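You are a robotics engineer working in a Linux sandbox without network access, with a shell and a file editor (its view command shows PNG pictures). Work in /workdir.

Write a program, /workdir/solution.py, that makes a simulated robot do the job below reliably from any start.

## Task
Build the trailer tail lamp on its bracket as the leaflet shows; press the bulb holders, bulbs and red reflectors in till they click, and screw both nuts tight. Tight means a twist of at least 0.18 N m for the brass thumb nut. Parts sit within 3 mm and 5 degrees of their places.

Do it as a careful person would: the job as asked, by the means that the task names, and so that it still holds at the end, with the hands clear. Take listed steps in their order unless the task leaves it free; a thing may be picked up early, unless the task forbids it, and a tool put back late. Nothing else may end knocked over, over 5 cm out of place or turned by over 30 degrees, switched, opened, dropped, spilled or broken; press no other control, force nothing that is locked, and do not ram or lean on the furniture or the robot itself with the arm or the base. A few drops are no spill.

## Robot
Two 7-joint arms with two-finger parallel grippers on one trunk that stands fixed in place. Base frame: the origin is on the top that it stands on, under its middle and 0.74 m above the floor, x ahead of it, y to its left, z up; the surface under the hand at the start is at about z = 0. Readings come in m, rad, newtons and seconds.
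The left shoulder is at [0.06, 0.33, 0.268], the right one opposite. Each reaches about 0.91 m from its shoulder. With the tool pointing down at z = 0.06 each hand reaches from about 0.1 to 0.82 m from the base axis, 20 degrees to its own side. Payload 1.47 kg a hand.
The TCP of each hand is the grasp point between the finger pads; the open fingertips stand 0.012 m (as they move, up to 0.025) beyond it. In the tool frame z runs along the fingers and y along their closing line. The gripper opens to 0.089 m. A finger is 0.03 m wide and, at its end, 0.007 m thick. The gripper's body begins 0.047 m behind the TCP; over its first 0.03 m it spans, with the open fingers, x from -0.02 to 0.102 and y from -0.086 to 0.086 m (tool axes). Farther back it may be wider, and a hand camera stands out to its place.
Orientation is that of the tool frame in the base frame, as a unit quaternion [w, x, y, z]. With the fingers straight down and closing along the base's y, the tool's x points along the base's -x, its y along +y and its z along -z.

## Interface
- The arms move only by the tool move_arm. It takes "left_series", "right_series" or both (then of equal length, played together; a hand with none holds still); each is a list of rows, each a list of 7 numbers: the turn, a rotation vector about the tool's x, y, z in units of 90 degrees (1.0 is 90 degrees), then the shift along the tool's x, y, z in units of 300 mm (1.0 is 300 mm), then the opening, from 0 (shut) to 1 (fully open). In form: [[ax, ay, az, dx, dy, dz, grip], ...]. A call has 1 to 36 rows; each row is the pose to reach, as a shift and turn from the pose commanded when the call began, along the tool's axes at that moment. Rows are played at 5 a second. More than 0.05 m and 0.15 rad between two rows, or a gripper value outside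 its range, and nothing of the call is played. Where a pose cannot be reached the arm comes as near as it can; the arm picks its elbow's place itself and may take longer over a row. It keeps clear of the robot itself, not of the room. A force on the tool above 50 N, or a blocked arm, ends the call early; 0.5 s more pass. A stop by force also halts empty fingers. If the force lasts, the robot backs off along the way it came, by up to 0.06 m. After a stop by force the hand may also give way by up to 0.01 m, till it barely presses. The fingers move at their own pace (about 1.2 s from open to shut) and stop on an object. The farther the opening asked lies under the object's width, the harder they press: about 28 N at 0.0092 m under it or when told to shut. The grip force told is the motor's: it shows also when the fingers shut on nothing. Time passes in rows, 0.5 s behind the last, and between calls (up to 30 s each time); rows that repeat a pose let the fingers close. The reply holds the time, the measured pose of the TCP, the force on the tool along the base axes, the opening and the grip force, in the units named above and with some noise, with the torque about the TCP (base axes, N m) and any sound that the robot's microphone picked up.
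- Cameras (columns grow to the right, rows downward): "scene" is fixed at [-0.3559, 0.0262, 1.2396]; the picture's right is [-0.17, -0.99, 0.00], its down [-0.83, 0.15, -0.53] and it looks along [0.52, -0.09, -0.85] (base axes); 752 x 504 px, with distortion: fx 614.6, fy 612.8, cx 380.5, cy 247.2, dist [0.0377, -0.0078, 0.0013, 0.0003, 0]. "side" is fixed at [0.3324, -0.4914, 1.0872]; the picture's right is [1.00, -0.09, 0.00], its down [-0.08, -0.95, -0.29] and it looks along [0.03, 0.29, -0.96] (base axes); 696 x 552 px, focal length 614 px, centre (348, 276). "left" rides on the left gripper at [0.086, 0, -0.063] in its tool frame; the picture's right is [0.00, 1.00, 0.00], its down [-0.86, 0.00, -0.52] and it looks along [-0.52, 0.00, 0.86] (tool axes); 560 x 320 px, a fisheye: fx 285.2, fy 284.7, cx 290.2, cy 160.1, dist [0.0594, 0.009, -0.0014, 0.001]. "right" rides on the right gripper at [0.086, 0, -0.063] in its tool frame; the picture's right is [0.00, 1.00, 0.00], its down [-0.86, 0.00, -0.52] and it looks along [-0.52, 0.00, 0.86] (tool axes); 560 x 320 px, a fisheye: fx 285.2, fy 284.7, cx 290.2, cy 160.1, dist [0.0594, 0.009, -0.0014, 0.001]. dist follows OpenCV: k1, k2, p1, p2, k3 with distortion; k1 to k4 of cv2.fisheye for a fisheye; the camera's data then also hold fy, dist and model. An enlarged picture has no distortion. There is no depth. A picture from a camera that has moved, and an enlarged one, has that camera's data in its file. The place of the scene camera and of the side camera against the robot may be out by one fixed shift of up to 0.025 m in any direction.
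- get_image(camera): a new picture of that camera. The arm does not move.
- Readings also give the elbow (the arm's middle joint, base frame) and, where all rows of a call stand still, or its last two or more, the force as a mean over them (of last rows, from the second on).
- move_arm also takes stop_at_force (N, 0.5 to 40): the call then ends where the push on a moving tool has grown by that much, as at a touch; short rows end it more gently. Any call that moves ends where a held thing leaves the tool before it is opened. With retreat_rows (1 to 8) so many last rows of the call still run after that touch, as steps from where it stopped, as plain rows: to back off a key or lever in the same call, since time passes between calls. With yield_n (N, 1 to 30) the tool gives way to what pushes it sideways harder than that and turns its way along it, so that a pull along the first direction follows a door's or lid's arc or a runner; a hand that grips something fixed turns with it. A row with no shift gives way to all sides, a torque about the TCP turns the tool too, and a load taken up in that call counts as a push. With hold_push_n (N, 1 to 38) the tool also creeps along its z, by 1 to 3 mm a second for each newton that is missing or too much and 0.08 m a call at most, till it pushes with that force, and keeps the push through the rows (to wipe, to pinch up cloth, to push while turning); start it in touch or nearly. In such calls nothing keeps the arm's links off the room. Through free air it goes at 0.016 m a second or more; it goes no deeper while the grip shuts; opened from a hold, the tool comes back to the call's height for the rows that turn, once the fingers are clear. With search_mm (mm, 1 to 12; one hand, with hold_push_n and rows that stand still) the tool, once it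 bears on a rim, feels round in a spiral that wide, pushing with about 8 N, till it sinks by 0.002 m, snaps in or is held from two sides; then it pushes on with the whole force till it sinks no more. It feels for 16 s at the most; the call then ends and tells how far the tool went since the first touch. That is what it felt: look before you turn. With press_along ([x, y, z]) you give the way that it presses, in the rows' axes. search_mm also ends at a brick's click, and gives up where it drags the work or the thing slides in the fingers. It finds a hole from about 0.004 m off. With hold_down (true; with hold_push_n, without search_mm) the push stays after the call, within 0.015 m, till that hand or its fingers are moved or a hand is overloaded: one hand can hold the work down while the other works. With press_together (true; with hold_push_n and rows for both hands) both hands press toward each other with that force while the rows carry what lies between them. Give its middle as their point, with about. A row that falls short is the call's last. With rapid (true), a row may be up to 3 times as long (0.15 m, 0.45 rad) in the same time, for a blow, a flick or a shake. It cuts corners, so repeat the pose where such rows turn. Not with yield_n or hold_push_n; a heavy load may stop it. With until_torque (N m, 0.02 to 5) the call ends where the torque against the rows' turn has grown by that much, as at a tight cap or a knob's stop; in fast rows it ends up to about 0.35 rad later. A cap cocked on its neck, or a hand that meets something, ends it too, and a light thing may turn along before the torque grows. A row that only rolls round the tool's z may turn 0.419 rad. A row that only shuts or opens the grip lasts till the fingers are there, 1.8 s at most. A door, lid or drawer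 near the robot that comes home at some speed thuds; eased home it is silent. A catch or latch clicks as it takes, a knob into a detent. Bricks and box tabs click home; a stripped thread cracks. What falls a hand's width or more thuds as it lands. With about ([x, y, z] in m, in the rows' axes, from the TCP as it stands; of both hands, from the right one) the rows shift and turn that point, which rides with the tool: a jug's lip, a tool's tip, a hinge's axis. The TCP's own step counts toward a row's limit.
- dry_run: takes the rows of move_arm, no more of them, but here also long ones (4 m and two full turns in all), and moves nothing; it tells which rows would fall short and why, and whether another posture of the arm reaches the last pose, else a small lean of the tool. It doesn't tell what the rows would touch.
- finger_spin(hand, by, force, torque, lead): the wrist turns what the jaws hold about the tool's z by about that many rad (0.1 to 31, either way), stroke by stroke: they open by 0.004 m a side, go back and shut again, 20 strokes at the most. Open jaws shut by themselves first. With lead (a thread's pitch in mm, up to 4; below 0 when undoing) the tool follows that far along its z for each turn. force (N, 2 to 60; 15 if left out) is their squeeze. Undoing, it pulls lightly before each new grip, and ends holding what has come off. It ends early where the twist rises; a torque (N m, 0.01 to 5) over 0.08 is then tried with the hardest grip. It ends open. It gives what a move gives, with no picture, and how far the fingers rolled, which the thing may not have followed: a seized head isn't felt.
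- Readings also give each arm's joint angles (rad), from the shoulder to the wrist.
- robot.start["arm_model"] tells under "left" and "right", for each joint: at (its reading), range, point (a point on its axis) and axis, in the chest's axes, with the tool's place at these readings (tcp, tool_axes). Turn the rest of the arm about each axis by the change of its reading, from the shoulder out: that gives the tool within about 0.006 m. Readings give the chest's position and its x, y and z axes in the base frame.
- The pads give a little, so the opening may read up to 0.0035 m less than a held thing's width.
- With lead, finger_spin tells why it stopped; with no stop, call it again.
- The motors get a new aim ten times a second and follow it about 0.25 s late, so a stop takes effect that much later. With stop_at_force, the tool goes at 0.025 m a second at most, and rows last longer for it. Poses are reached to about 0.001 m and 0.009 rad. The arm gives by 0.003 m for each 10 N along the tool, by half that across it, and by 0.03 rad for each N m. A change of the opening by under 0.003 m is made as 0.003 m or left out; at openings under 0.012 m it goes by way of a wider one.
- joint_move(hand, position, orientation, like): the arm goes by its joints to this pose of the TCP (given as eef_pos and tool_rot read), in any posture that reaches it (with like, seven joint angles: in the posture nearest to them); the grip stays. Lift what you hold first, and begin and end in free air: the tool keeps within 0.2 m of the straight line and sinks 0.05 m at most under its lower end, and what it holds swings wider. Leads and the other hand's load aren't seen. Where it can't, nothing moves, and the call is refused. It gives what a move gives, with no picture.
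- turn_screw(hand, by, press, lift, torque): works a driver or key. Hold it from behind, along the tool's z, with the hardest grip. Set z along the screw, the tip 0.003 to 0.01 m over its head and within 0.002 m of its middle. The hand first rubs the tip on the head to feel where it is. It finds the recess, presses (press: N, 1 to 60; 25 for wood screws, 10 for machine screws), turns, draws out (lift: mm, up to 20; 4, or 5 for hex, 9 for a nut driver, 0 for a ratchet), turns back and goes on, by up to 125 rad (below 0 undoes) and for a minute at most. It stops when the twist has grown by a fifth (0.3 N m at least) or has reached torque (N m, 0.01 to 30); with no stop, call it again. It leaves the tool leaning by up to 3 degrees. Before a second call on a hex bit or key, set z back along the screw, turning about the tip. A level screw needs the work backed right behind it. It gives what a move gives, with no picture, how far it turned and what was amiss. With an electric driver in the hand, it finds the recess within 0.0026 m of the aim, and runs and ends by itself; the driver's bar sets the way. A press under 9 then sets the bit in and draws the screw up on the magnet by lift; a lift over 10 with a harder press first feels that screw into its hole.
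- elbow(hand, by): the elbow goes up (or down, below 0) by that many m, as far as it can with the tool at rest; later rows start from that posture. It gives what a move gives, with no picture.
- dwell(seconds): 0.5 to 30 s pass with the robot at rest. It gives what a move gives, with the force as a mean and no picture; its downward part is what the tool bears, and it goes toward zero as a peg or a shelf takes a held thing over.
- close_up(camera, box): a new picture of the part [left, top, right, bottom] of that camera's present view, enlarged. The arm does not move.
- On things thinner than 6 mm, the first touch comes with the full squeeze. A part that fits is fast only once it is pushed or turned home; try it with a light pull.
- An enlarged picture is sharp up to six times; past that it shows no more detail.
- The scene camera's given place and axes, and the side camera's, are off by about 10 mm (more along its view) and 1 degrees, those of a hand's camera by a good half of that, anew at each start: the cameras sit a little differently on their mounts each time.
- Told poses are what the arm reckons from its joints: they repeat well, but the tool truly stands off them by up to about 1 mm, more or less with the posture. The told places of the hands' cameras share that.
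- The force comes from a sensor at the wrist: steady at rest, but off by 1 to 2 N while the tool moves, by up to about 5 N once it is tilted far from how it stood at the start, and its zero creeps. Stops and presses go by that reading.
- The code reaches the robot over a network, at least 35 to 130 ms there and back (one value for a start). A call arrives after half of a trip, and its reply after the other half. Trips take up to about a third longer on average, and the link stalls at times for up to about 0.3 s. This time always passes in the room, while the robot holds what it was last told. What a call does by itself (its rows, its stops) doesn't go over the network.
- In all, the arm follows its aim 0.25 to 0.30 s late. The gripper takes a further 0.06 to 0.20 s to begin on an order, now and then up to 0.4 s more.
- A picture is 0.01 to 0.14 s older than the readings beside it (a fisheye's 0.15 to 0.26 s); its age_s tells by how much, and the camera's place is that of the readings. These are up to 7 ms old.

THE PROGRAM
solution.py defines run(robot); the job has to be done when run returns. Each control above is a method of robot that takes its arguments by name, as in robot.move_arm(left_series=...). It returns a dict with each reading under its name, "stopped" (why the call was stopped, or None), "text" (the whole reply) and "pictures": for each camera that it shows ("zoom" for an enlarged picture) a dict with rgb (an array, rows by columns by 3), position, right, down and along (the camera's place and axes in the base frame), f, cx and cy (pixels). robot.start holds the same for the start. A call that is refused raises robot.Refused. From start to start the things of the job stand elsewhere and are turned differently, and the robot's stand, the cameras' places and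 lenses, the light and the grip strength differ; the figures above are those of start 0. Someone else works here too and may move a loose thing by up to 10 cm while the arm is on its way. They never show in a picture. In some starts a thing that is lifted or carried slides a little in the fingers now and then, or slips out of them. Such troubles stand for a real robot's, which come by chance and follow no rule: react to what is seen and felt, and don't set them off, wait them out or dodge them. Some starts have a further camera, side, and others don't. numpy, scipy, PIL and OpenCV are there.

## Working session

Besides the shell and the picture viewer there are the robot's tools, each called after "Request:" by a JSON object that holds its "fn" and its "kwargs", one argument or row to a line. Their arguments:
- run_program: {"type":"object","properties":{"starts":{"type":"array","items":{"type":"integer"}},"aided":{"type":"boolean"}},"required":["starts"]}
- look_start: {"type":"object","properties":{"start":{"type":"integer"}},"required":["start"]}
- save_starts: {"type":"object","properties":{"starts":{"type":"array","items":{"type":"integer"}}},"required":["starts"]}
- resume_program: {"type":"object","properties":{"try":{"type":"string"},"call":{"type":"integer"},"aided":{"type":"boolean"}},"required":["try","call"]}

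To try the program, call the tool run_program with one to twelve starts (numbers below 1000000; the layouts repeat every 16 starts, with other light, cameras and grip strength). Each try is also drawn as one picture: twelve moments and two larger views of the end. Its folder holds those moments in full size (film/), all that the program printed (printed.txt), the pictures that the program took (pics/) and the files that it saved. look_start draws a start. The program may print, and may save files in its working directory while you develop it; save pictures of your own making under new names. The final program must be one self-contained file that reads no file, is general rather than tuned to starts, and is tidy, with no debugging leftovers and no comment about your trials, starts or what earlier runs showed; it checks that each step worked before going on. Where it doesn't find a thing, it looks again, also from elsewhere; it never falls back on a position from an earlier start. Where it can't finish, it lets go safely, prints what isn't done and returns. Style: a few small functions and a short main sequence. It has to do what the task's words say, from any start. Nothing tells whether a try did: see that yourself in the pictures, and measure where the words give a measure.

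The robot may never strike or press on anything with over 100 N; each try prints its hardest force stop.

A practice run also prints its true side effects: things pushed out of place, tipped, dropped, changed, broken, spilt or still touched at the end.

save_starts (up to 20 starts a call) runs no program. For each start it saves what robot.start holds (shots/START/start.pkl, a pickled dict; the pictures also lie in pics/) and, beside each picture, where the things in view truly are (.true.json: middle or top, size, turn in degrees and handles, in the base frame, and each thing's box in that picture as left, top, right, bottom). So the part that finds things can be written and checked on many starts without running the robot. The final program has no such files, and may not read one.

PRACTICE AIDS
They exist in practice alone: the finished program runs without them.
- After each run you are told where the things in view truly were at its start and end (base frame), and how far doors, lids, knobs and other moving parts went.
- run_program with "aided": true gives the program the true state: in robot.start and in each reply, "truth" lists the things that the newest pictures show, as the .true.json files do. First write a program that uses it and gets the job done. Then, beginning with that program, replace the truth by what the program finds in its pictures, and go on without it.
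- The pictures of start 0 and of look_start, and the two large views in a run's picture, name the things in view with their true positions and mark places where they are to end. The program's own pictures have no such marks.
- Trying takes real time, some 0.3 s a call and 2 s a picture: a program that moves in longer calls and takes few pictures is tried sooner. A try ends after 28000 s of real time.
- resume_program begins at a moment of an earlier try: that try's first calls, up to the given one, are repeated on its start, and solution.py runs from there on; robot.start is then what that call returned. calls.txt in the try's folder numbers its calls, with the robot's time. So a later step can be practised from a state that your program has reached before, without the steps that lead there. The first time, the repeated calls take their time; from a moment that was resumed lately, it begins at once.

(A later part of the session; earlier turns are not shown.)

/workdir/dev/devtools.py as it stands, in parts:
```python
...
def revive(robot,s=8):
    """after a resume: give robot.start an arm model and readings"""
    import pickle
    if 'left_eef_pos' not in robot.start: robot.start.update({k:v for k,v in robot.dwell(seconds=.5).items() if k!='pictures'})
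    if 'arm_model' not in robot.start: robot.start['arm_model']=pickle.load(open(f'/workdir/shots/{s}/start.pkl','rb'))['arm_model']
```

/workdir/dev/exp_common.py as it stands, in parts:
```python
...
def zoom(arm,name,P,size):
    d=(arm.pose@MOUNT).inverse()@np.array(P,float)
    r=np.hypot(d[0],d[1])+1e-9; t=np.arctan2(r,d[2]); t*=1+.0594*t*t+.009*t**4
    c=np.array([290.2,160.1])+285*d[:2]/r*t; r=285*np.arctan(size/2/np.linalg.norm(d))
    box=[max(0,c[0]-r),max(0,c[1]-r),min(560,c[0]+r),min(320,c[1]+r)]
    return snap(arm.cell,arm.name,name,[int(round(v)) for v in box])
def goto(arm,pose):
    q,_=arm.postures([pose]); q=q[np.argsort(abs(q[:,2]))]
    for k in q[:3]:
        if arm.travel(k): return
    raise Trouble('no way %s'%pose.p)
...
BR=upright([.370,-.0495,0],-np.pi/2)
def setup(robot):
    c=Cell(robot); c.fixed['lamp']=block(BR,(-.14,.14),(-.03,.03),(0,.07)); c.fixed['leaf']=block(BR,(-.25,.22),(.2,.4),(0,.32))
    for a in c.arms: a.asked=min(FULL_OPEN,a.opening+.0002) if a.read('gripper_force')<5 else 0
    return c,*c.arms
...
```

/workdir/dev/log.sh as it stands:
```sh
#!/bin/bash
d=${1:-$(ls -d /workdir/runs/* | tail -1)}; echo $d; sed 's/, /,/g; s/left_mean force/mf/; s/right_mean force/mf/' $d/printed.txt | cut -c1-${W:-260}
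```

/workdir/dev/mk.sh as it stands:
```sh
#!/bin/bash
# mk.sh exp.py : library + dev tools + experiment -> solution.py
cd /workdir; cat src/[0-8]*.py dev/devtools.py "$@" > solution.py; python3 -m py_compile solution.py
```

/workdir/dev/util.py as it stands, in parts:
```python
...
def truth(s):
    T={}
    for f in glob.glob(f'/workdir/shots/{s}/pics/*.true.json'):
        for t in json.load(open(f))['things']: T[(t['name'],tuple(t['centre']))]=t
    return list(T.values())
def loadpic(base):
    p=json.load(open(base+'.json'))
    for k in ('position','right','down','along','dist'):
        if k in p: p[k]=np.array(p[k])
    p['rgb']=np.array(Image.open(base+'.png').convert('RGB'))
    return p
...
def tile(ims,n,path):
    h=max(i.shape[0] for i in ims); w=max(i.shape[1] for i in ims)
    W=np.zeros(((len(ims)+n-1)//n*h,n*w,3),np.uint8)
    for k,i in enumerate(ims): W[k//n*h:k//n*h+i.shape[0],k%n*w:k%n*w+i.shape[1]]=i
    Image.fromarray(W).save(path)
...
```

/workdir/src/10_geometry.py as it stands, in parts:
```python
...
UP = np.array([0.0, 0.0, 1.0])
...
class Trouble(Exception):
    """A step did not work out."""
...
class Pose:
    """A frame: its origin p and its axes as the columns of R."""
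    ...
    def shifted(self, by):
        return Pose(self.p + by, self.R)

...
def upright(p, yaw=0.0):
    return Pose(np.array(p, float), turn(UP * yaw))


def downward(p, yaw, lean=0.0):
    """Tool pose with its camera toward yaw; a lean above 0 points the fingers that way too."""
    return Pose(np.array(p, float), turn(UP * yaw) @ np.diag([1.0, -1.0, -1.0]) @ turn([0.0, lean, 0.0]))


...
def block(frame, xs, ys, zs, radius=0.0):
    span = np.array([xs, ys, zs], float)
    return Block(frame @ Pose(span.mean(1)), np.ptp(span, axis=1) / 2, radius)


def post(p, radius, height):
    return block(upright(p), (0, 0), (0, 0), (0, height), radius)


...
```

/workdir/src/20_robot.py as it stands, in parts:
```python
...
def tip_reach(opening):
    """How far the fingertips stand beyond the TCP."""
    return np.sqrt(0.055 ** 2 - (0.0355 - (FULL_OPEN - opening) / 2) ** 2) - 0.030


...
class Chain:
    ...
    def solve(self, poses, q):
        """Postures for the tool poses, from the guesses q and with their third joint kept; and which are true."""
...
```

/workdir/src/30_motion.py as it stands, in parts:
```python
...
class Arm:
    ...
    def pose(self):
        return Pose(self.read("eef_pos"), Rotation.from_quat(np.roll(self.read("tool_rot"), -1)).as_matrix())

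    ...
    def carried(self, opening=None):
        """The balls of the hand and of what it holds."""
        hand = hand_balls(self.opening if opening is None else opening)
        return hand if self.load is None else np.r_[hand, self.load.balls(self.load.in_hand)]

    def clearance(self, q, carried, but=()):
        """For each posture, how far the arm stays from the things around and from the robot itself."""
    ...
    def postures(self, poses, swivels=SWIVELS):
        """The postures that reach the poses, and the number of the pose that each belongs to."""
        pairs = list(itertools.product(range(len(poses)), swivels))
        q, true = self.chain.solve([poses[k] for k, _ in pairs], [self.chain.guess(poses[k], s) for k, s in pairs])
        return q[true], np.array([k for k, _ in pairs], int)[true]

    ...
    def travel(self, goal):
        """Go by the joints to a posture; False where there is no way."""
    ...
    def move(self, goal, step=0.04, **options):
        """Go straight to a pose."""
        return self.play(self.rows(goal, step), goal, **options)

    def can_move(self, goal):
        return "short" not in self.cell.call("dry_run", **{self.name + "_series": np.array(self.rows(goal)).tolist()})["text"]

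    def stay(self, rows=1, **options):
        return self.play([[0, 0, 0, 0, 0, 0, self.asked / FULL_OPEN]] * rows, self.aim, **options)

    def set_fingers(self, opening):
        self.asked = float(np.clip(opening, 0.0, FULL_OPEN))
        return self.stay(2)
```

View /workdir/start0/pics/000_side.png

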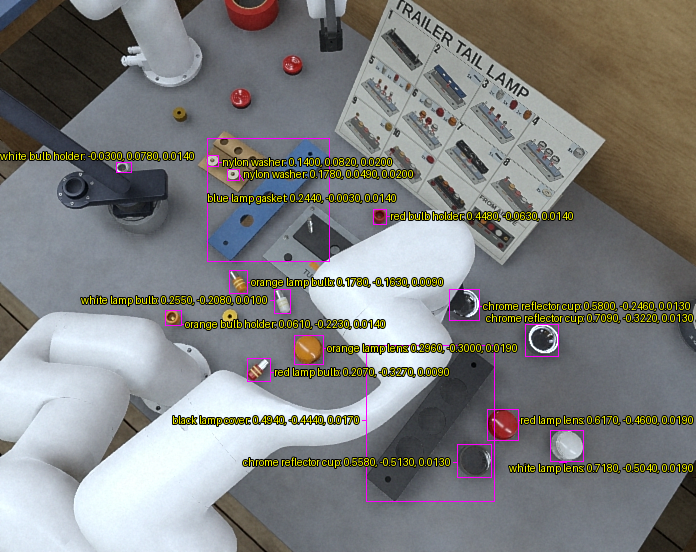

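View /workdir/start0/pics/000_scene.png

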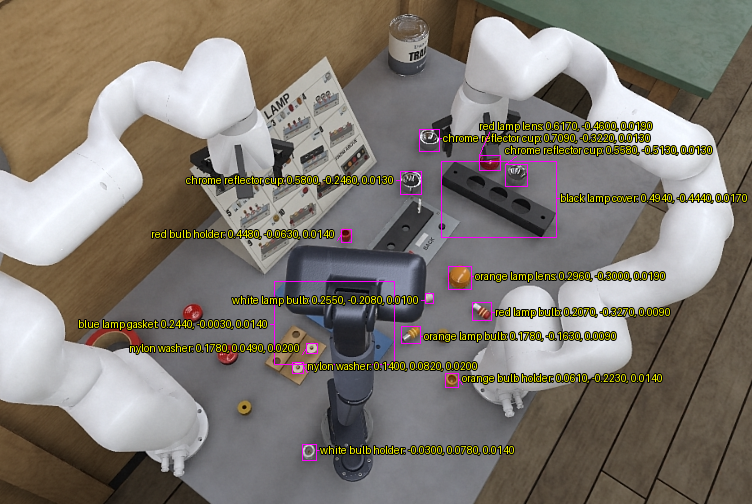

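```bash
cd /workdir/dev; python3 -c "
from util import *
d='/workdir/runs/005_start24/'
e='/workdir/runs/006_start24/'
ims=[loadpic(d+n)['rgb'] for n in ['cup0','cup1','lens0','lens1','cover1','rack1','holder1','bulb0','bulb1']]+[loadpic(e+n)['rgb'] for n in ['nut','refl','washer']]
ims=[cv2.resize(i,(400,400),interpolation=cv2.INTER_AREA) for i in ims]
tile(ims,4,'/tmp/a.png')
d='/workdir/runs/004_start24/'
ims=[loadpic(d+n)['rgb'] for n in ['a0','a1','a2','a3']]
print([i.shape for i in ims])
tile(ims,2,'/tmp/b.png')
"
```

```text
[(320, 560, 3), (560, 560, 3), (560, 560, 3), (320, 560, 3)]
```

View /tmp/a.png

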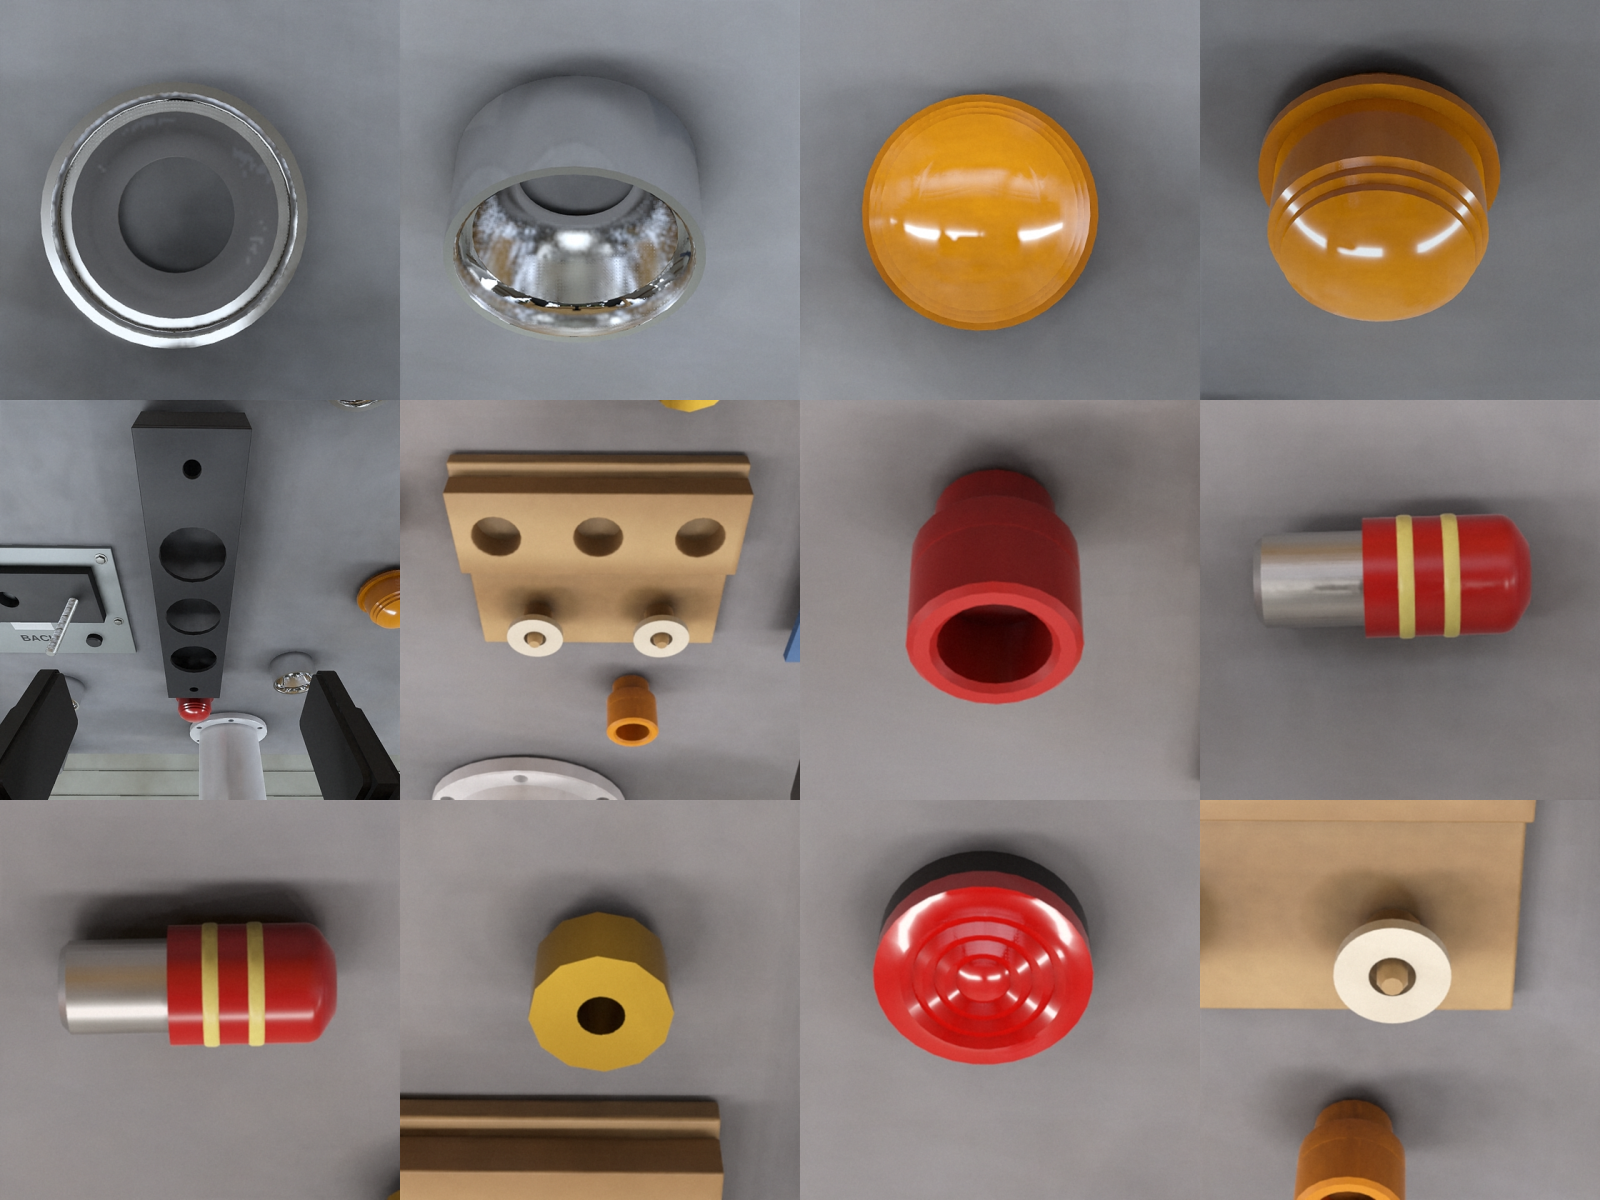

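View /tmp/b.png

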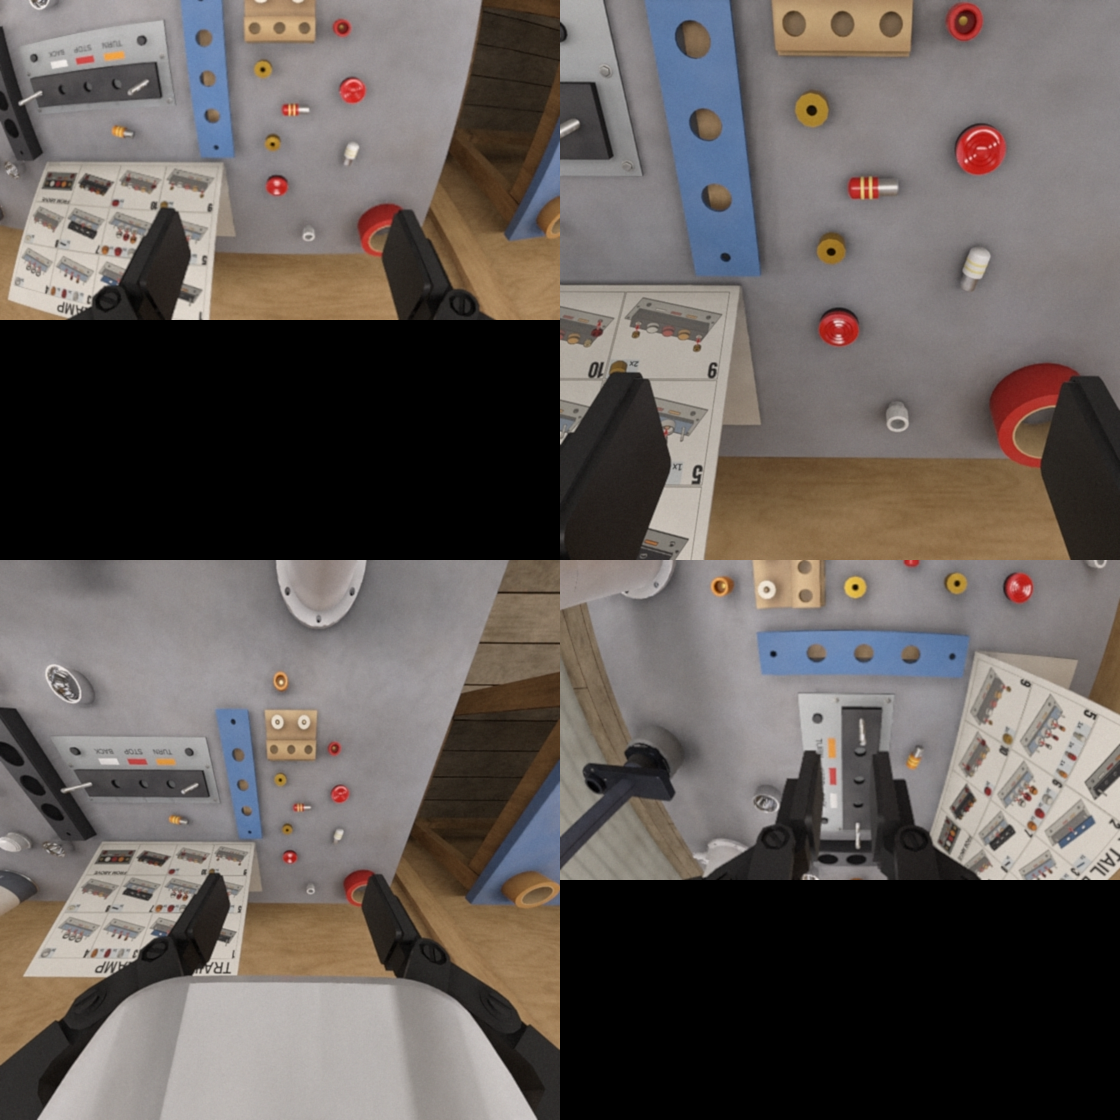

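```bash
cd /workdir/dev; python3 -c "
from util import *
for t in sorted(truth(8),key=lambda t:t['name']): print(t['name'],t['centre'],t['size'],{k:v for k,v in t.items() if k not in('name','centre','size','box')})
"; tail -25 ../runs/008_start8/calls.txt | cut -c1-150; ./log.sh ../runs/008_start8 | tail -30
```

```text
black lamp cover [0.37, -0.275, 0.017] [0.28, 0.06, 0.034] {'yaw': 0.0, 'tilt': 0, 'foot_top_z': [0.0, 0.034]}
blue lamp gasket [0.37, 0.175, 0.014] [0.28, 0.06, 0.004] {'yaw': 0.0, 'tilt': 0, 'foot_top_z': [0.012, 0.016]}
chrome reflector cup [0.198, -0.104, 0.013] [0.051, 0.051, 0.026] {'yaw': -145.0, 'tilt': 0, 'foot_top_z': [0.0, 0.026]}
chrome reflector cup [0.541, -0.356, 0.013] [0.051, 0.051, 0.026] {'yaw': -111.0, 'tilt': 0, 'foot_top_z': [0.0, 0.026]}
chrome reflector cup [0.251, -0.391, 0.013] [0.051, 0.051, 0.026] {'yaw': 126.0, 'tilt': 0, 'foot_top_z': [0.0, 0.026]}
nylon washer [0.25, 0.31, 0.02] [0.022, 0.022, 0.003] {'yaw': -90.0, 'tilt': 0, 'foot_top_z': [0.018, 0.021]}
nylon washer [0.25, 0.26, 0.02] [0.022, 0.022, 0.003] {'yaw': -90.0, 'tilt': 0, 'foot_top_z': [0.018, 0.021]}
orange bulb holder [0.192, 0.269, 0.014] [0.024, 0.024, 0.028] {'yaw': -166.0, 'tilt': 0, 'foot_top_z': [0.0, 0.028]}
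orange lamp bulb [0.461, -0.002, 0.009] [0.019, 0.019, 0.043] {'yaw': -107.0, 'tilt': 91, 'foot_top_z': [0.0, 0.019]}
orange lamp lens [0.375, -0.447, 0.019] [0.051, 0.051, 0.038] {'yaw': 80.0, 'tilt': 0, 'foot_top_z': [0.0, 0.038]}
red bulb holder [0.294, 0.372, 0.014] [0.024, 0.024, 0.028] {'yaw': -73.0, 'tilt': 0, 'foot_top_z': [0.0, 0.028]}
red lamp bulb [0.424, 0.309, 0.009] [0.019, 0.019, 0.043] {'yaw': -88.0, 'tilt': 91, 'foot_top_z': [0.0, 0.019]}
red lamp lens [0.182, -0.276, 0.019] [0.051, 0.051, 0.038] {'yaw': 78.0, 'tilt': 0, 'foot_top_z': [0.0, 0.038]}
white bulb holder [0.691, 0.34, 0.014] [0.024, 0.024, 0.028] {'yaw': -53.0, 'tilt': 0, 'foot_top_z': [0.0, 0.028]}
white lamp bulb [0.504, 0.405, 0.009] [0.019, 0.019, 0.043] {'yaw': 167.0, 'tilt': 91, 'foot_top_z': [0.0, 0.019]}
white lamp lens [0.527, -0.462, 0.019] [0.051, 0.051, 0.038] {'yaw': -157.0, 'tilt': 0, 'foot_top_z': [0.0, 0.038]}
90 122.5 s close_up
91 124.5 s move_arm
92 125.7 s move_arm
93 127.3 s move_arm
94 128.3 s move_arm
95 130.0 s move_arm
96 131.8 s move_arm
97 133.6 s move_arm
98 135.4 s move_arm
99 137.2 s move_arm
100 139.0 s move_arm
101 140.8 s move_arm
102 142.6 s move_arm
103 143.4 s move_arm
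104 144.6 s move_arm
105 145.4 s move_arm
106 151.2 s move_arm
107 152.2 s move_arm
108 152.2 s close_up
109 153.9 s joint_move
110 155.7 s joint_move
111 157.4 s joint_move
112 159.6 s joint_move
113 162.2 s joint_move
114 163.9 s joint_move
  [8] 139s move_ l {'hold_push_n': 30} p[0.3685,-0.1144,0.0568] F[-11.2,11.3,30.5] w0.0 g21.6 mf: [-10.53,10.37,29.73]
  [9] 141s move_ l {'hold_push_n': 35} p[0.3684,-0.1142,0.0567] F[-11.6,11.8,33.1] w0.0 g21.8 mf: [-12.05,12.75,34.18]
  [10] 143s move_ l {'hold_push_n': 38} p[0.3685,-0.1143,0.0566] F[-13.5,15.3,38.3] w0.0 g22.6 mf: [-13.59,15.14,37.93]
  [11] 143s move_ l  p[0.3709,-0.1086,0.069] F[-0.6,-0.5,-0.3] w0.0 g22.4 
  [12] 145s move_ l  p[0.3696,-0.05,0.0878] F[-0.4,-0.4,0.1] w0.0 g22.3 
  [13] 145s move_ l  p[0.37,-0.0499,0.0683] F[-0.4,-0.6,-0.4] w0.0 g22.7 
  [14] 151s move_ l {'stop_at_force': 40} p[0.3692,-0.052,0.0571] F[-11.9,8.3,28.4] w0.0 g21.6 heard: snap
  [15] 152s move_ l  p[0.3704,-0.0467,0.1141] F[-0.3,-0.9,-0.3] w0.0 g23.0 
  [17] 154s joint l  p[0.3347,0.226,0.1314] F[0.5,-1.0,0.1] w0.0 g23.2 
  [18] 156s joint l  p[0.3331,0.4957,0.2146] F[-0.1,-0.4,-0.2] w0.0 g22.4 
  [19] 157s joint l  p[0.0988,0.6497,0.3007] F[0.0,-0.4,-0.1] w0.0 g22.5 
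  [20] 160s joint r  p[0.384,-0.5167,0.3457] F[0.0,0.3,0.2] w0.0888 g0.2 
  [21] 162s joint r  p[0.4501,-0.1649,0.3819] F[0.1,0.2,0.1] w0.0888 g0.1 
  [22] joint_move REFUSED it found no way there; nothing moved
  [23] joint_move REFUSED it found no way there; nothing moved
  [24] 164s joint r  p[0.395,0.0868,0.258] F[0.1,0.8,0.0] w0.0888 g0.0 
  [25] joint_move REFUSED it found no way there; nothing moved
Traceback (most recent call last):
  File "solution.py",line 438,in run
    g=pick(R,[.192,.269],1.57,.015,.024,.04)
  File "solution.py",line 422,in pick
    z=ztip+tip_reach(w); goto(arm,downward([*xy,.13],yaw)); arm.asked=opening
                         ~~~~^^^^^^^^^^^^^^^^^^^^^^^^^^^^^
  File "solution.py",line 410,in goto
    raise Trouble('no way %s'%pose.p)
<run_path>.Trouble: no way [0.192 0.269 0.13 ]
```

```bash
cd /workdir; cat >> dev/exp_common.py <<'EOF'
def hold(r,low,w,lean=0.,lying=False):
    s=(r-.002-.015*np.cos(lean))*np.sign(lean) if lying else .01*np.sin(lean)
    t=downward([s,0,low+.015*abs(np.sin(lean))],0,lean); return t@Pose(np.array([0,0,-tip_reach(w)]))
def best(arm,poses,opening,back=None,swivels=(0,.6,-.6)):
    q,k=arm.postures(poses,swivels); t,r=arm.clearance(q,arm.carried(opening))
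    cost=-np.minimum(r,.06)*30+.1*abs(q[:,2])+.05*abs(q[:,6])+.1*abs(q[:,4])+100*(t<.0)
    for i in np.argsort(cost)[:6]:
        g=poses[k[i]]; h=g.shifted(back(g)); qq,ok=arm.chain.solve([h],[q[i]])
        print('   try',g.p,round(g.yaw,2),q[i],round(t[i],3),round(r[i],3),ok)
        if ok[0] and arm.travel(qq[0]):
            if arm.can_move(g): arm.aim=h; return g
    raise Trouble('none')
YAWS=np.arange(16)*np.pi/8
def take(arm,poses,opening,name=None,at=None,size=.08):
    g=best(arm,poses,opening,lambda g:-.07*g.R[:,2]); arm.set_fingers(opening)
    if name: zoom(arm,name+'_look',at,size)
    arm.move(g.shifted(-.015*g.R[:,2])); arm.move(g,.005); arm.set_fingers(0); arm.move(g.shifted(UP*.07),.025)
    if name: zoom(arm,name+'_held',arm.pose@[0,0,.025],size)
    return g
def bring(arm,poses,up):
    g=best(arm,poses,None,lambda g:UP*(up+.03)); arm.move(g.shifted(UP*up),.015); return g
def press(arm,P,h,yaws,name):
    arm.set_fingers(0)
    g=bring(arm,[downward(P+UP*(h+.0245),y) for y in yaws],.02)
    arm.move(g.shifted(-UP*.012),.001,stop_at_force=3)
    for f in (10,15,20,25,30,35,38):
        if 'heard' in arm.stay(5,hold_push_n=f)['text']: break
    arm.move(g.shifted(UP*.06)); zoom(arm,name,P+UP*h/2,.1)
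EOF
cat > dev/e4.py <<'EOF'
def run(robot):
    revive(robot); c,L,R=setup(robot)
    c.fixed['lamp']=block(BR,(-.14,.14),(-.03,.03),(0,.013))
    for s in(-1,1): c.fixed[s]=post(BR@[s*.12,0,0],.004,.07)
    S=lambda k,z:BR@[(k-1)*.062,0,z]
    L.set_fingers(.05)
    H=hold(.012,.014,.024,-.5)
    take(L,[upright([.192,.269,0],y)@H for y in YAWS],.045,'holder',[.192,.269,.014])
    g=bring(L,[upright(S(0,.0045),y)@H for y in YAWS],.02)
    L.move(g,.002,stop_at_force=5); L.stay(3); L.set_fingers(.04); L.move(g.shifted(UP*.07)); zoom(L,'holder_set',S(0,.02),.08)
    press(L,S(0,.0045),.028,[0,np.pi],'holder_done')
    goto(L,downward([.1,.65,.3],1.5))
    for k,xy in enumerate(([.198,-.104],[.541,-.356],[.251,-.391])):
        H=hold(.025,.012,.051,[0,0,-.3][k])
        take(R,[upright([*xy,0],y)@H for y in YAWS],.075,f'cup{k}',[*xy,.013],.1)
        g=bring(R,[upright(S(k,.018),y)@H for y in (np.pi/2,-np.pi/2)],.022)
        if k==1: R.move(R.aim.shifted(np.array([.002,.0015,0])))
        R.move(R.aim.shifted(-UP*.03),.002,stop_at_force=3); R.stay(3)
        if k==1: R.stay(3,hold_push_n=8,search_mm=4)
        print('  rel',(R.pose.p-g.p)*1000)
        R.set_fingers(.066); R.move(g.shifted(UP*.07)); zoom(R,f'cup{k}_done',S(k,.03),.1)
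    goto(R,downward([.1,-.65,.3],-1.5))
    for k,(xy,yaw,al) in enumerate((([.461,-.002],-107,-1.2),([.424,.309],-88,-.785),([.504,.405],167,1.2))):
        goto(L,downward([*xy,.14],0)); zoom(L,f'bulb{k}',[*xy,.01],.08)
EOF
dev/mk.sh dev/exp_common.py dev/e4.py
```

```text
(no output)
```

Request:
{"fn": "resume_program", "kwargs": {
  "try": "008_start8",
  "call": 108
}}

```text
start 8: the program ran to its end; ended at 295 s after 109 calls; force stops 0; side effects: none; picture: runs/009_start8/film.png
truly, at the start (base frame, m): blue lamp gasket middle [0.37, 0.175, 0.014], turned 0.0 degrees; black lamp cover middle [0.37, -0.275, 0.017], turned 0.0 degrees; chrome reflector cup middle [0.198, -0.104, 0.013], turned -145.0 degrees; orange lamp lens middle [0.375, -0.447, 0.019], turned 80.0 degrees; chrome reflector cup middle [0.541, -0.356, 0.013], turned -111.0 degrees; red lamp lens middle [0.182, -0.276, 0.019], turned 78.0 degrees; chrome reflector cup middle [0.251, -0.391, 0.013], turned 126.0 degrees; white lamp lens middle [0.527, -0.462, 0.019], turned -157.0 degrees; nylon washer middle [0.25, 0.31, 0.02], turned -90.0 degrees; nylon washer middle [0.25, 0.26, 0.02], turned -90.0 degrees; orange bulb holder middle [0.192, 0.269, 0.014], turned -166.0 degrees; orange lamp bulb middle [0.461, -0.002, 0.009], turned -107.0 degrees; red bulb holder middle [0.294, 0.372, 0.014], turned -73.0 degrees; red lamp bulb middle [0.424, 0.309, 0.009], turned -88.0 degrees; white bulb holder middle [0.691, 0.34, 0.014], turned -53.0 degrees; white lamp bulb middle [0.504, 0.405, 0.009], turned 167.0 degrees
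truly, at the end (base frame, m): blue lamp gasket middle [0.37, -0.05, 0.016], turned -90.0 degrees; black lamp cover middle [0.398, -0.229, 0.033], turned 34.0 degrees; chrome reflector cup middle [0.37, 0.011, 0.031], turned -106.0 degrees; orange lamp lens middle [0.375, -0.447, 0.019], turned 80.0 degrees; chrome reflector cup middle [0.371, -0.051, 0.031], turned -20.0 degrees; red lamp lens middle [0.182, -0.276, 0.019], turned 78.0 degrees; chrome reflector cup middle [0.37, -0.113, 0.031], turned -121.0 degrees; white lamp lens middle [0.527, -0.462, 0.019], turned -157.0 degrees; nylon washer middle [0.25, 0.31, 0.02], turned -90.0 degrees; nylon washer middle [0.25, 0.26, 0.02], turned -90.0 degrees; orange bulb holder middle [0.37, 0.011, 0.022], turned 171.0 degrees; orange lamp bulb middle [0.461, -0.002, 0.009], turned -107.0 degrees; red bulb holder middle [0.37, -0.051, 0.019], turned -72.0 degrees; red lamp bulb middle [0.424, 0.309, 0.009], turned -88.0 degrees; white bulb holder middle [0.37, -0.113, 0.019], turned -52.0 degrees; white lamp bulb middle [0.504, 0.405, 0.009], turned 167.0 degrees
e_ r  p[0.3713, -0.0515, 0.0521] F[0.1, -0.3, -0.2] w0.0656 g0.1 right_mean force: [-0.01, -0.19, 0.12]
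  [77] 254s move_ r  p[0.3695, -0.0502, 0.1223] F[0.1, -0.2, -0.9] w0.0656 g0.0 
   try [ 0.2544 -0.3924  0.0379] -0.39 [-0.3268 -0.2502  0.      2.9149  0.0278  0.7763  0.0431] 0.055 0.091 [ True]
  [79] 256s joint r  p[0.3745, -0.2659, 0.1153] F[-0.1, -0.1, -0.5] w0.0656 g0.1 
  [80] 258s joint r  p[0.2731, -0.4009, 0.1045] F[0.0, 0.0, -0.2] w0.0656 g0.1 
  [82] 259s move_ r  p[0.2736, -0.4004, 0.1051] F[-0.5, 0.1, -0.3] w0.0748 g0.0 right_mean force: [-0.47, 0.06, -0.36]
  [84] 261s move_ r  p[0.2582, -0.394, 0.0525] F[-0.7, -0.3, 0.0] w0.0748 g0.0 
  [85] 262s move_ r  p[0.2541, -0.3923, 0.0374] F[-0.6, 0.0, 0.0] w0.0748 g0.0 
  [86] 263s move_ r  p[0.2539, -0.3924, 0.0379] F[-0.4, 0.1, -0.2] w0.0508 g27.6 right_mean force: [-0.51, 0.03, -0.08]
  [87] 265s move_ r  p[0.254, -0.392, 0.1082] F[-0.4, -0.4, -0.1] w0.0508 g27.1 
   try [ 0.37   -0.1078  0.0559] 1.57 [ 0.7244  0.1588  0.      2.3829 -0.3058  0.8257 -0.6128] 0.018 0.093 [ True]
  [89] 267s joint r  p[0.3479, -0.293, 0.1175] F[-0.4, -0.2, -0.7] w0.0508 g27.2 
  [90] 268s joint r  p[0.3694, -0.1078, 0.1075] F[0.1, 0.6, -0.1] w0.0508 g27.5 
  [92] 270s move_ r  p[0.3705, -0.1076, 0.0778] F[-0.3, 0.2, -0.1] w0.0508 g27.1 
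  [93] 272s move_ r {'stop_at_force': 3} p[0.3704, -0.1078, 0.0691] F[-0.2, 0.5, -0.3] w0.0508 g26.8 stopped in row 6 (right hand): FORCE
  [94] 273s move_ r  p[0.3705, -0.1076, 0.0694] F[-0.1, 0.6, -0.2] w0.0508 g27.5 right_mean force: [-0.1, 0.6, -0.27]
  rel [ 0.5     0.2159 13.504 ]
  [95] 275s move_ r  p[0.3704, -0.1076, 0.0693] F[-0.1, 0.5, -0.1] w0.066 g0.0 right_mean force: [-0.08, 0.6, -0.11]
  [96] 276s move_ r  p[0.3698, -0.1077, 0.126] F[0.0, 0.1, -0.6] w0.066 g0.1 
  [98] 278s joint r  p[0.3875, -0.4831, 0.2185] F[0.3, 0.7, 0.0] w0.066 g0.1 
  [99] 280s joint r  p[0.0995, -0.6502, 0.3001] F[0.3, 0.0, 0.2] w0.066 g0.0 
  [100] 282s joint l  p[0.3482, 0.5831, 0.3015] F[-0.2, -0.8, -0.1] w0.0 g21.9 
  [101] 284s joint l  p[0.506, 0.3218, 0.2902] F[-0.2, -0.5, -0.6] w0.0 g22.2 
  [102] 286s joint l  p[0.4307, -0.0159, 0.2677] F[-0.3, -0.8, 0.2] w0.0 g21.5 
  [103] 288s joint l  p[0.4607, -0.0024, 0.1406] F[-0.4, -0.5, -0.3] w0.0 g21.9 
  [105] 290s joint l  p[0.3833, 0.0024, 0.155] F[-0.2, -1.0, -0.1] w0.0 g21.8 
  [106] 292s joint l  p[0.4249, 0.3076, 0.1395] F[0.1, -0.4, 0.2] w0.0 g22.1 
  [108] 295s joint l  p[0.5035, 0.4038, 0.1399] F[-0.4, -0.4, 0.1] w0.0 g21.6
```

```bash
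cd /workdir; dev/log.sh
```

```text
/workdir/runs/009_start8
  [1] 154s move_ l  p[0.3703,-0.0472,0.1139] F[-0.2,-0.6,-0.1] w0.05 g0.0 mf: [-0.23,-0.68,-0.11]
   try [0.1986 0.2663 0.0431] -0.39 [ 0.4172 -0.2504  0.      2.9158  0.0142  0.9761  0.0135] 0.045 0.069 [ True]
  [2] 157s joint l  p[0.2299,0.2526,0.1046] F[0.1,-0.5,-0.1] w0.05 g0.2 
  [4] 158s move_ l  p[0.2299,0.2526,0.1045] F[0.0,-0.6,-0.3] w0.0452 g0.0 mf: [-0.02,-0.57,-0.16]
  [6] 159s move_ l  p[0.2054,0.263,0.0565] F[-0.1,-0.5,0.0] w0.0452 g0.0 
  [7] 160s move_ l  p[0.1986,0.2657,0.0436] F[0.2,-0.3,0.3] w0.0452 g0.0 
  [8] 162s move_ l  p[0.1987,0.2656,0.0433] F[0.2,-0.5,0.1] w0.0228 g27.9 mf: [0.11,-0.41,0.16]
  [9] 163s move_ l  p[0.1986,0.2661,0.1132] F[0.1,-0.7,-0.3] w0.0228 g27.7 
   try [0.3751 0.0074 0.0476] -0.79 [0.7951 0.5768 0.     1.7697 0.0048 1.2951 0.0073] 0.006 0.08 [ True]
  [11] 166s joint l  p[0.3115,0.1535,0.1403] F[-0.5,-0.7,-0.3] w0.0228 g28.5 
  [12] 167s joint l  p[0.3751,0.0078,0.0975] F[0.0,-0.5,0.1] w0.0228 g27.2 
  [14] 169s move_ l  p[0.375,0.0072,0.0676] F[-0.3,-0.6,-0.4] w0.0228 g27.9 
  [15] 172s move_ l {'stop_at_force': 5} p[0.3751,0.0065,0.0549] F[0.1,-1.2,-0.5] w0.0228 g27.8 stopped in row 11 (left hand): FORCE
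  [16] 173s move_ l  p[0.375,0.0067,0.0552] F[1.2,-3.2,-0.3] w0.0228 g27.4 mf: [0.99,-2.49,-0.38]
  [17] 175s move_ l  p[0.375,0.0073,0.0546] F[0.2,-0.3,0.0] w0.04 g0.1 mf: [0.31,-1.17,0.16]
  [18] 176s move_ l  p[0.3745,0.0082,0.1172] F[0.0,0.0,-0.1] w0.04 g0.1 
  [20] 178s move_ l  p[0.3749,0.0082,0.1172] F[0.3,-0.7,0.1] w0.0 g21.7 mf: [0.21,-0.62,0.07]
   try [0.37   0.0125 0.057 ] 0.0 [ 0.7976  0.2074  0.      2.3393 -0.      0.5949  0.7976] 0.013 0.092 [ True]
  [21] 179s joint l  p[0.3702,0.0127,0.107] F[-0.1,-0.7,-0.2] w0.0 g22.3 
  [23] 180s move_ l  p[0.3705,0.0125,0.0773] F[-0.5,-0.6,0.2] w0.0 g21.7 
  [24] 184s move_ l {'stop_at_force': 3} p[0.3707,0.012,0.064] F[-0.4,-0.3,0.2] w0.0 g21.5 stopped in row 17 (left hand): FORCE
  [25] 186s move_ l {'hold_push_n': 10} p[0.3709,0.0108,0.0625] F[-2.0,0.2,9.0] w0.0 g22.4 mf: [-2.08,0.08,7.97]
  [26] 188s move_ l {'hold_push_n': 15} p[0.3713,0.0094,0.061] F[-3.0,0.4,14.3] w0.0 g22.2 mf: [-3.2,0.46,13.23]
  [27] 189s move_ l {'hold_push_n': 20} p[0.3714,0.0089,0.0606] F[-4.8,1.7,19.9] w0.0 g22.3 mf: [-4.58,1.66,19.28]
  [28] 191s move_ l {'hold_push_n': 25} p[0.3716,0.0088,0.0605] F[-5.6,2.8,24.5] w0.0 g21.5 mf: [-6.05,2.66,24.34]
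  [29] 192s move_ l {'hold_push_n': 30} p[0.3717,0.0087,0.0603] F[-7.1,4.4,28.9] w0.0 g21.8 mf: [-7.13,4.55,29.23]
  [30] 194s move_ l {'hold_push_n': 35} p[0.3719,0.0086,0.06] F[-8.8,6.3,35.2] w0.0 g22.3 mf: [-8.71,6.27,34.45]
  [31] 196s move_ l {'hold_push_n': 38} p[0.3717,0.0085,0.0598] F[-9.8,7.3,37.8] w0.0 g22.2 mf: [-9.64,7.24,37.43]
  [32] 197s move_ l  p[0.3678,0.0163,0.0971] F[-0.3,-0.6,-0.2] w0.0 g22.1 
  [34] 199s joint l  p[0.4541,0.3753,0.1576] F[-0.5,-0.3,-0.1] w0.0 g21.3 
  [35] 201s joint l  p[0.2397,0.6241,0.2034] F[-0.2,-0.8,-0.1] w0.0 g21.6 
  [36] 202s joint l  p[0.0998,0.6496,0.3003] F[-0.3,-0.3,-0.4] w0.0 g21.6 
   try [ 0.198  -0.104   0.0345] 0.79 [ 1.0228 -0.2379  0.      2.9724  0.0001  0.4069  0.2373] 0.052 0.062 [ True]
  [37] 204s joint r  p[0.3178,-0.5131,0.2308] F[-0.5,0.2,0.2] w0.0888 g0.0 
  [38] 206s joint r  p[0.3508,-0.27,0.1649] F[0.0,0.0,0.2] w0.0888 g0.2 
  [39] 208s joint r  p[0.1977,-0.1035,0.1041] F[-0.4,0.2,0.3] w0.0888 g0.1 
  [41] 209s move_ r  p[0.1978,-0.1038,0.1041] F[-0.1,0.0,0.3] w0.0748 g0.0 mf: [-0.18,0.03,0.3]
  [43] 210s move_ r  p[0.198,-0.1047,0.0492] F[-0.1,0.2,0.6] w0.0748 g0.1 
  [44] 212s move_ r  p[0.1982,-0.1045,0.0348] F[0.0,0.1,0.4] w0.0748 g0.0 
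  [45] 214s move_ r  p[0.1982,-0.1044,0.0349] F[0.0,0.1,0.6] w0.0504 g27.0 mf: [0.04,0.16,0.51]
  [46] 215s move_ r  p[0.1975,-0.105,0.105] F[-0.1,0.1,-0.4] w0.0504 g27.1 
   try [0.37   0.0125 0.0525] 1.57 [ 0.8351  0.265   0.      2.2721  0.      0.6044 -0.7357] 0.017 0.091 [ True]
  [48] 217s joint r  p[0.3707,0.0126,0.1041] F[-0.5,0.1,-0.1] w0.0504 g28.0 
  [50] 219s move_ r  p[0.3699,0.0122,0.0742] F[-0.1,0.4,0.2] w0.0504 g27.0 
  [51] 220s move_ r {'stop_at_force': 3} p[0.3703,0.0125,0.0703] F[-0.2,0.1,0.3] w0.0504 g27.5 stopped in row 5 (right hand): FORCE
  [52] 221s move_ r  p[0.3703,0.0125,0.0703] F[-0.2,0.0,0.1] w0.0504 g27.6 mf: [-0.14,0.17,0.23]
  rel [ 0.3     0.     17.8333]
  [53] 223s move_ r  p[0.3703,0.0125,0.0703] F[-0.2,0.2,0.0] w0.0664 g0.1 mf: [-0.13,0.19,0.05]
  [54] 224s move_ r  p[0.3695,0.0118,0.1231] F[-0.1,0.3,0.0] w0.0664 g0.1 
   try [ 0.541  -0.356   0.0345] 0.0 [-0.054   0.3583  0.      2.1983  0.      0.585  -0.054 ] 0.021 0.088 [ True]
  [56] 226s joint r  p[0.3397,-0.0998,0.0971] F[-0.4,0.1,-0.3] w0.0664 g0.0 
  [57] 228s joint r  p[0.4194,-0.3193,0.1895] F[-0.5,0.4,-0.3] w0.0664 g0.0 
  [58] 229s joint r  p[0.5406,-0.3564,0.1042] F[0.0,0.2,-0.1] w0.0664 g0.0 
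  [60] 230s move_ r  p[0.5407,-0.3563,0.1046] F[0.0,0.5,0.0] w0.0756 g0.0 mf: [-0.03,0.44,-0.06]
  [62] 232s move_ r  p[0.5406,-0.3564,0.0492] F[-0.2,0.4,-0.3] w0.0756 g0.1 
  [63] 233s move_ r  p[0.5411,-0.3565,0.0345] F[-0.1,0.3,0.2] w0.0756 g0.0 
  [64] 235s move_ r  p[0.5411,-0.3565,0.0345] F[0.0,0.3,0.5] w0.0508 g27.9 mf: [0.03,0.38,0.34]
  [65] 236s move_ r  p[0.5409,-0.3558,0.105] F[-0.3,0.2,-0.2] w0.0508 g27.5 
   try [ 0.37   -0.0495  0.0525] 1.57 [ 0.7354  0.1507  0.      2.437   0.      0.5538 -0.8355] 0.017 0.093 [ True]
  [67] 238s joint r  p[0.4045,-0.3471,0.0422] F[-0.4,0.2,-0.1] w0.0508 g27.6 
  [68] 240s joint r  p[0.4108,-0.0377,0.1867] F[-0.2,0.1,0.2] w0.0508 g27.8 
  [69] 241s joint r  p[0.3697,-0.0496,0.1038] F[-0.1,0.5,-0.1] w0.0508 g26.8 
  [71] 242s move_ r  p[0.3699,-0.0497,0.074] F[-0.3,0.3,-0.1] w0.0508 g27.5 
  [72] 243s move_ r  p[0.3721,-0.0485,0.0742] F[-0.1,0.1,-0.1] w0.0508 g27.3 
  [73] 245s move_ r {'stop_at_force': 3} p[0.372,-0.0484,0.0673] F[-0.1,-0.6,0.5] w0.0508 g26.7 stopped in row 6 (right hand): FORCE
  [74] 246s move_ r  p[0.3721,-0.0483,0.0673] F[0.0,-0.4,0.2] w0.0508 g27.4 mf: [-0.09,-0.5,0.3]
  [75] 252s move_ r {'hold_push_n': 8,'search_mm': 4} p[0.3713,-0.0515,0.0521] F[-0.2,-0.1,0.9] w0.0508 g26.9 mf: [-1.53,-0.93,6.33] | the right tool went since the first touch: [-0.0013,-0.0037,-0.0152] | stopped in row 3 (right hand): it sank and bears again
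  rel [ 1.3    -2.     -0.3667]
  [76] 254s move_ r  p[0.3713,-0.0515,0.0521] F[0.1,-0.3,-0.2] w0.0656 g0.1 mf: [-0.01,-0.19,0.12]
  [77] 254s move_ r  p[0.3695,-0.0502,0.1223] F[0.1,-0.2,-0.9] w0.0656 g0.0 
   try [ 0.2544 -0.3924  0.0379] -0.39 [-0.3268 -0.2502  0.      2.9149  0.0278  0.7763  0.0431] 0.055 0.091 [ True]
  [79] 256s joint r  p[0.3745,-0.2659,0.1153] F[-0.1,-0.1,-0.5] w0.0656 g0.1 
  [80] 258s joint r  p[0.2731,-0.4009,0.1045] F[0.0,0.0,-0.2] w0.0656 g0.1 
  [82] 259s move_ r  p[0.2736,-0.4004,0.1051] F[-0.5,0.1,-0.3] w0.0748 g0.0 mf: [-0.47,0.06,-0.36]
  [84] 261s move_ r  p[0.2582,-0.394,0.0525] F[-0.7,-0.3,0.0] w0.0748 g0.0 
  [85] 262s move_ r  p[0.2541,-0.3923,0.0374] F[-0.6,0.0,0.0] w0.0748 g0.0 
  [86] 263s move_ r  p[0.2539,-0.3924,0.0379] F[-0.4,0.1,-0.2] w0.0508 g27.6 mf: [-0.51,0.03,-0.08]
  [87] 265s move_ r  p[0.254,-0.392,0.1082] F[-0.4,-0.4,-0.1] w0.0508 g27.1 
   try [ 0.37   -0.1078  0.0559] 1.57 [ 0.7244  0.1588  0.      2.3829 -0.3058  0.8257 -0.6128] 0.018 0.093 [ True]
  [89] 267s joint r  p[0.3479,-0.293,0.1175] F[-0.4,-0.2,-0.7] w0.0508 g27.2 
  [90] 268s joint r  p[0.3694,-0.1078,0.1075] F[0.1,0.6,-0.1] w0.0508 g27.5 
  [92] 270s move_ r  p[0.3705,-0.1076,0.0778] F[-0.3,0.2,-0.1] w0.0508 g27.1 
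  [93] 272s move_ r {'stop_at_force': 3} p[0.3704,-0.1078,0.0691] F[-0.2,0.5,-0.3] w0.0508 g26.8 stopped in row 6 (right hand): FORCE
  [94] 273s move_ r  p[0.3705,-0.1076,0.0694] F[-0.1,0.6,-0.2] w0.0508 g27.5 mf: [-0.1,0.6,-0.27]
  rel [ 0.5     0.2159 13.504 ]
  [95] 275s move_ r  p[0.3704,-0.1076,0.0693] F[-0.1,0.5,-0.1] w0.066 g0.0 mf: [-0.08,0.6,-0.11]
  [96] 276s move_ r  p[0.3698,-0.1077,0.126] F[0.0,0.1,-0.6] w0.066 g0.1 
  [98] 278s joint r  p[0.3875,-0.4831,0.2185] F[0.3,0.7,0.0] w0.066 g0.1 
  [99] 280s joint r  p[0.0995,-0.6502,0.3001] F[0.3,0.0,0.2] w0.066 g0.0 
  [100] 282s joint l  p[0.3482,0.5831,0.3015] F[-0.2,-0.8,-0.1] w0.0 g21.9 
  [101] 284s joint l  p[0.506,0.3218,0.2902] F[-0.2,-0.5,-0.6] w0.0 g22.2 
  [102] 286s joint l  p[0.4307,-0.0159,0.2677] F[-0.3,-0.8,0.2] w0.0 g21.5 
  [103] 288s joint l  p[0.4607,-0.0024,0.1406] F[-0.4,-0.5,-0.3] w0.0 g21.9 
  [105] 290s joint l  p[0.3833,0.0024,0.155] F[-0.2,-1.0,-0.1] w0.0 g21.8 
  [106] 292s joint l  p[0.4249,0.3076,0.1395] F[0.1,-0.4,0.2] w0.0 g22.1 
  [108] 295s joint l  p[0.5035,0.4038,0.1399] F[-0.4,-0.4,0.1] w0.0 g21.6 
```

```bash
cd /workdir/dev; python3 -c "
from util import *
d='/workdir/runs/009_start8/'
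ims=[loadpic(d+n)['rgb'] for n in ['holder_look','holder_held','holder_set','holder_done','cup0_look','cup0_held','cup2_held','cup2_done','cup1_done','bulb0','bulb1','bulb2']]
ims=[cv2.resize(i,(380,380),interpolation=cv2.INTER_AREA) for i in ims]
tile(ims,4,'/tmp/a.png')
"; ls ../runs/009_start8/film; sed -n '170,180p' ../runs/009_start8/calls.txt
```

```text
00_125s.png
01_132s.png
02_151s.png
03_159s.png
04_169s.png
05_189s.png
06_201s.png
07_224s.png
08_236s.png
09_252s.png
10_282s.png
11_295s.png
170 231.5 s move_arm
171 232.9 s move_arm
172 234.7 s move_arm
173 235.9 s move_arm
174 236.0 s close_up
175 237.6 s joint_move
176 239.6 s joint_move
177 240.8 s joint_move
178 240.8 s dry_run
179 242.0 s move_arm
180 242.8 s move_arm
```

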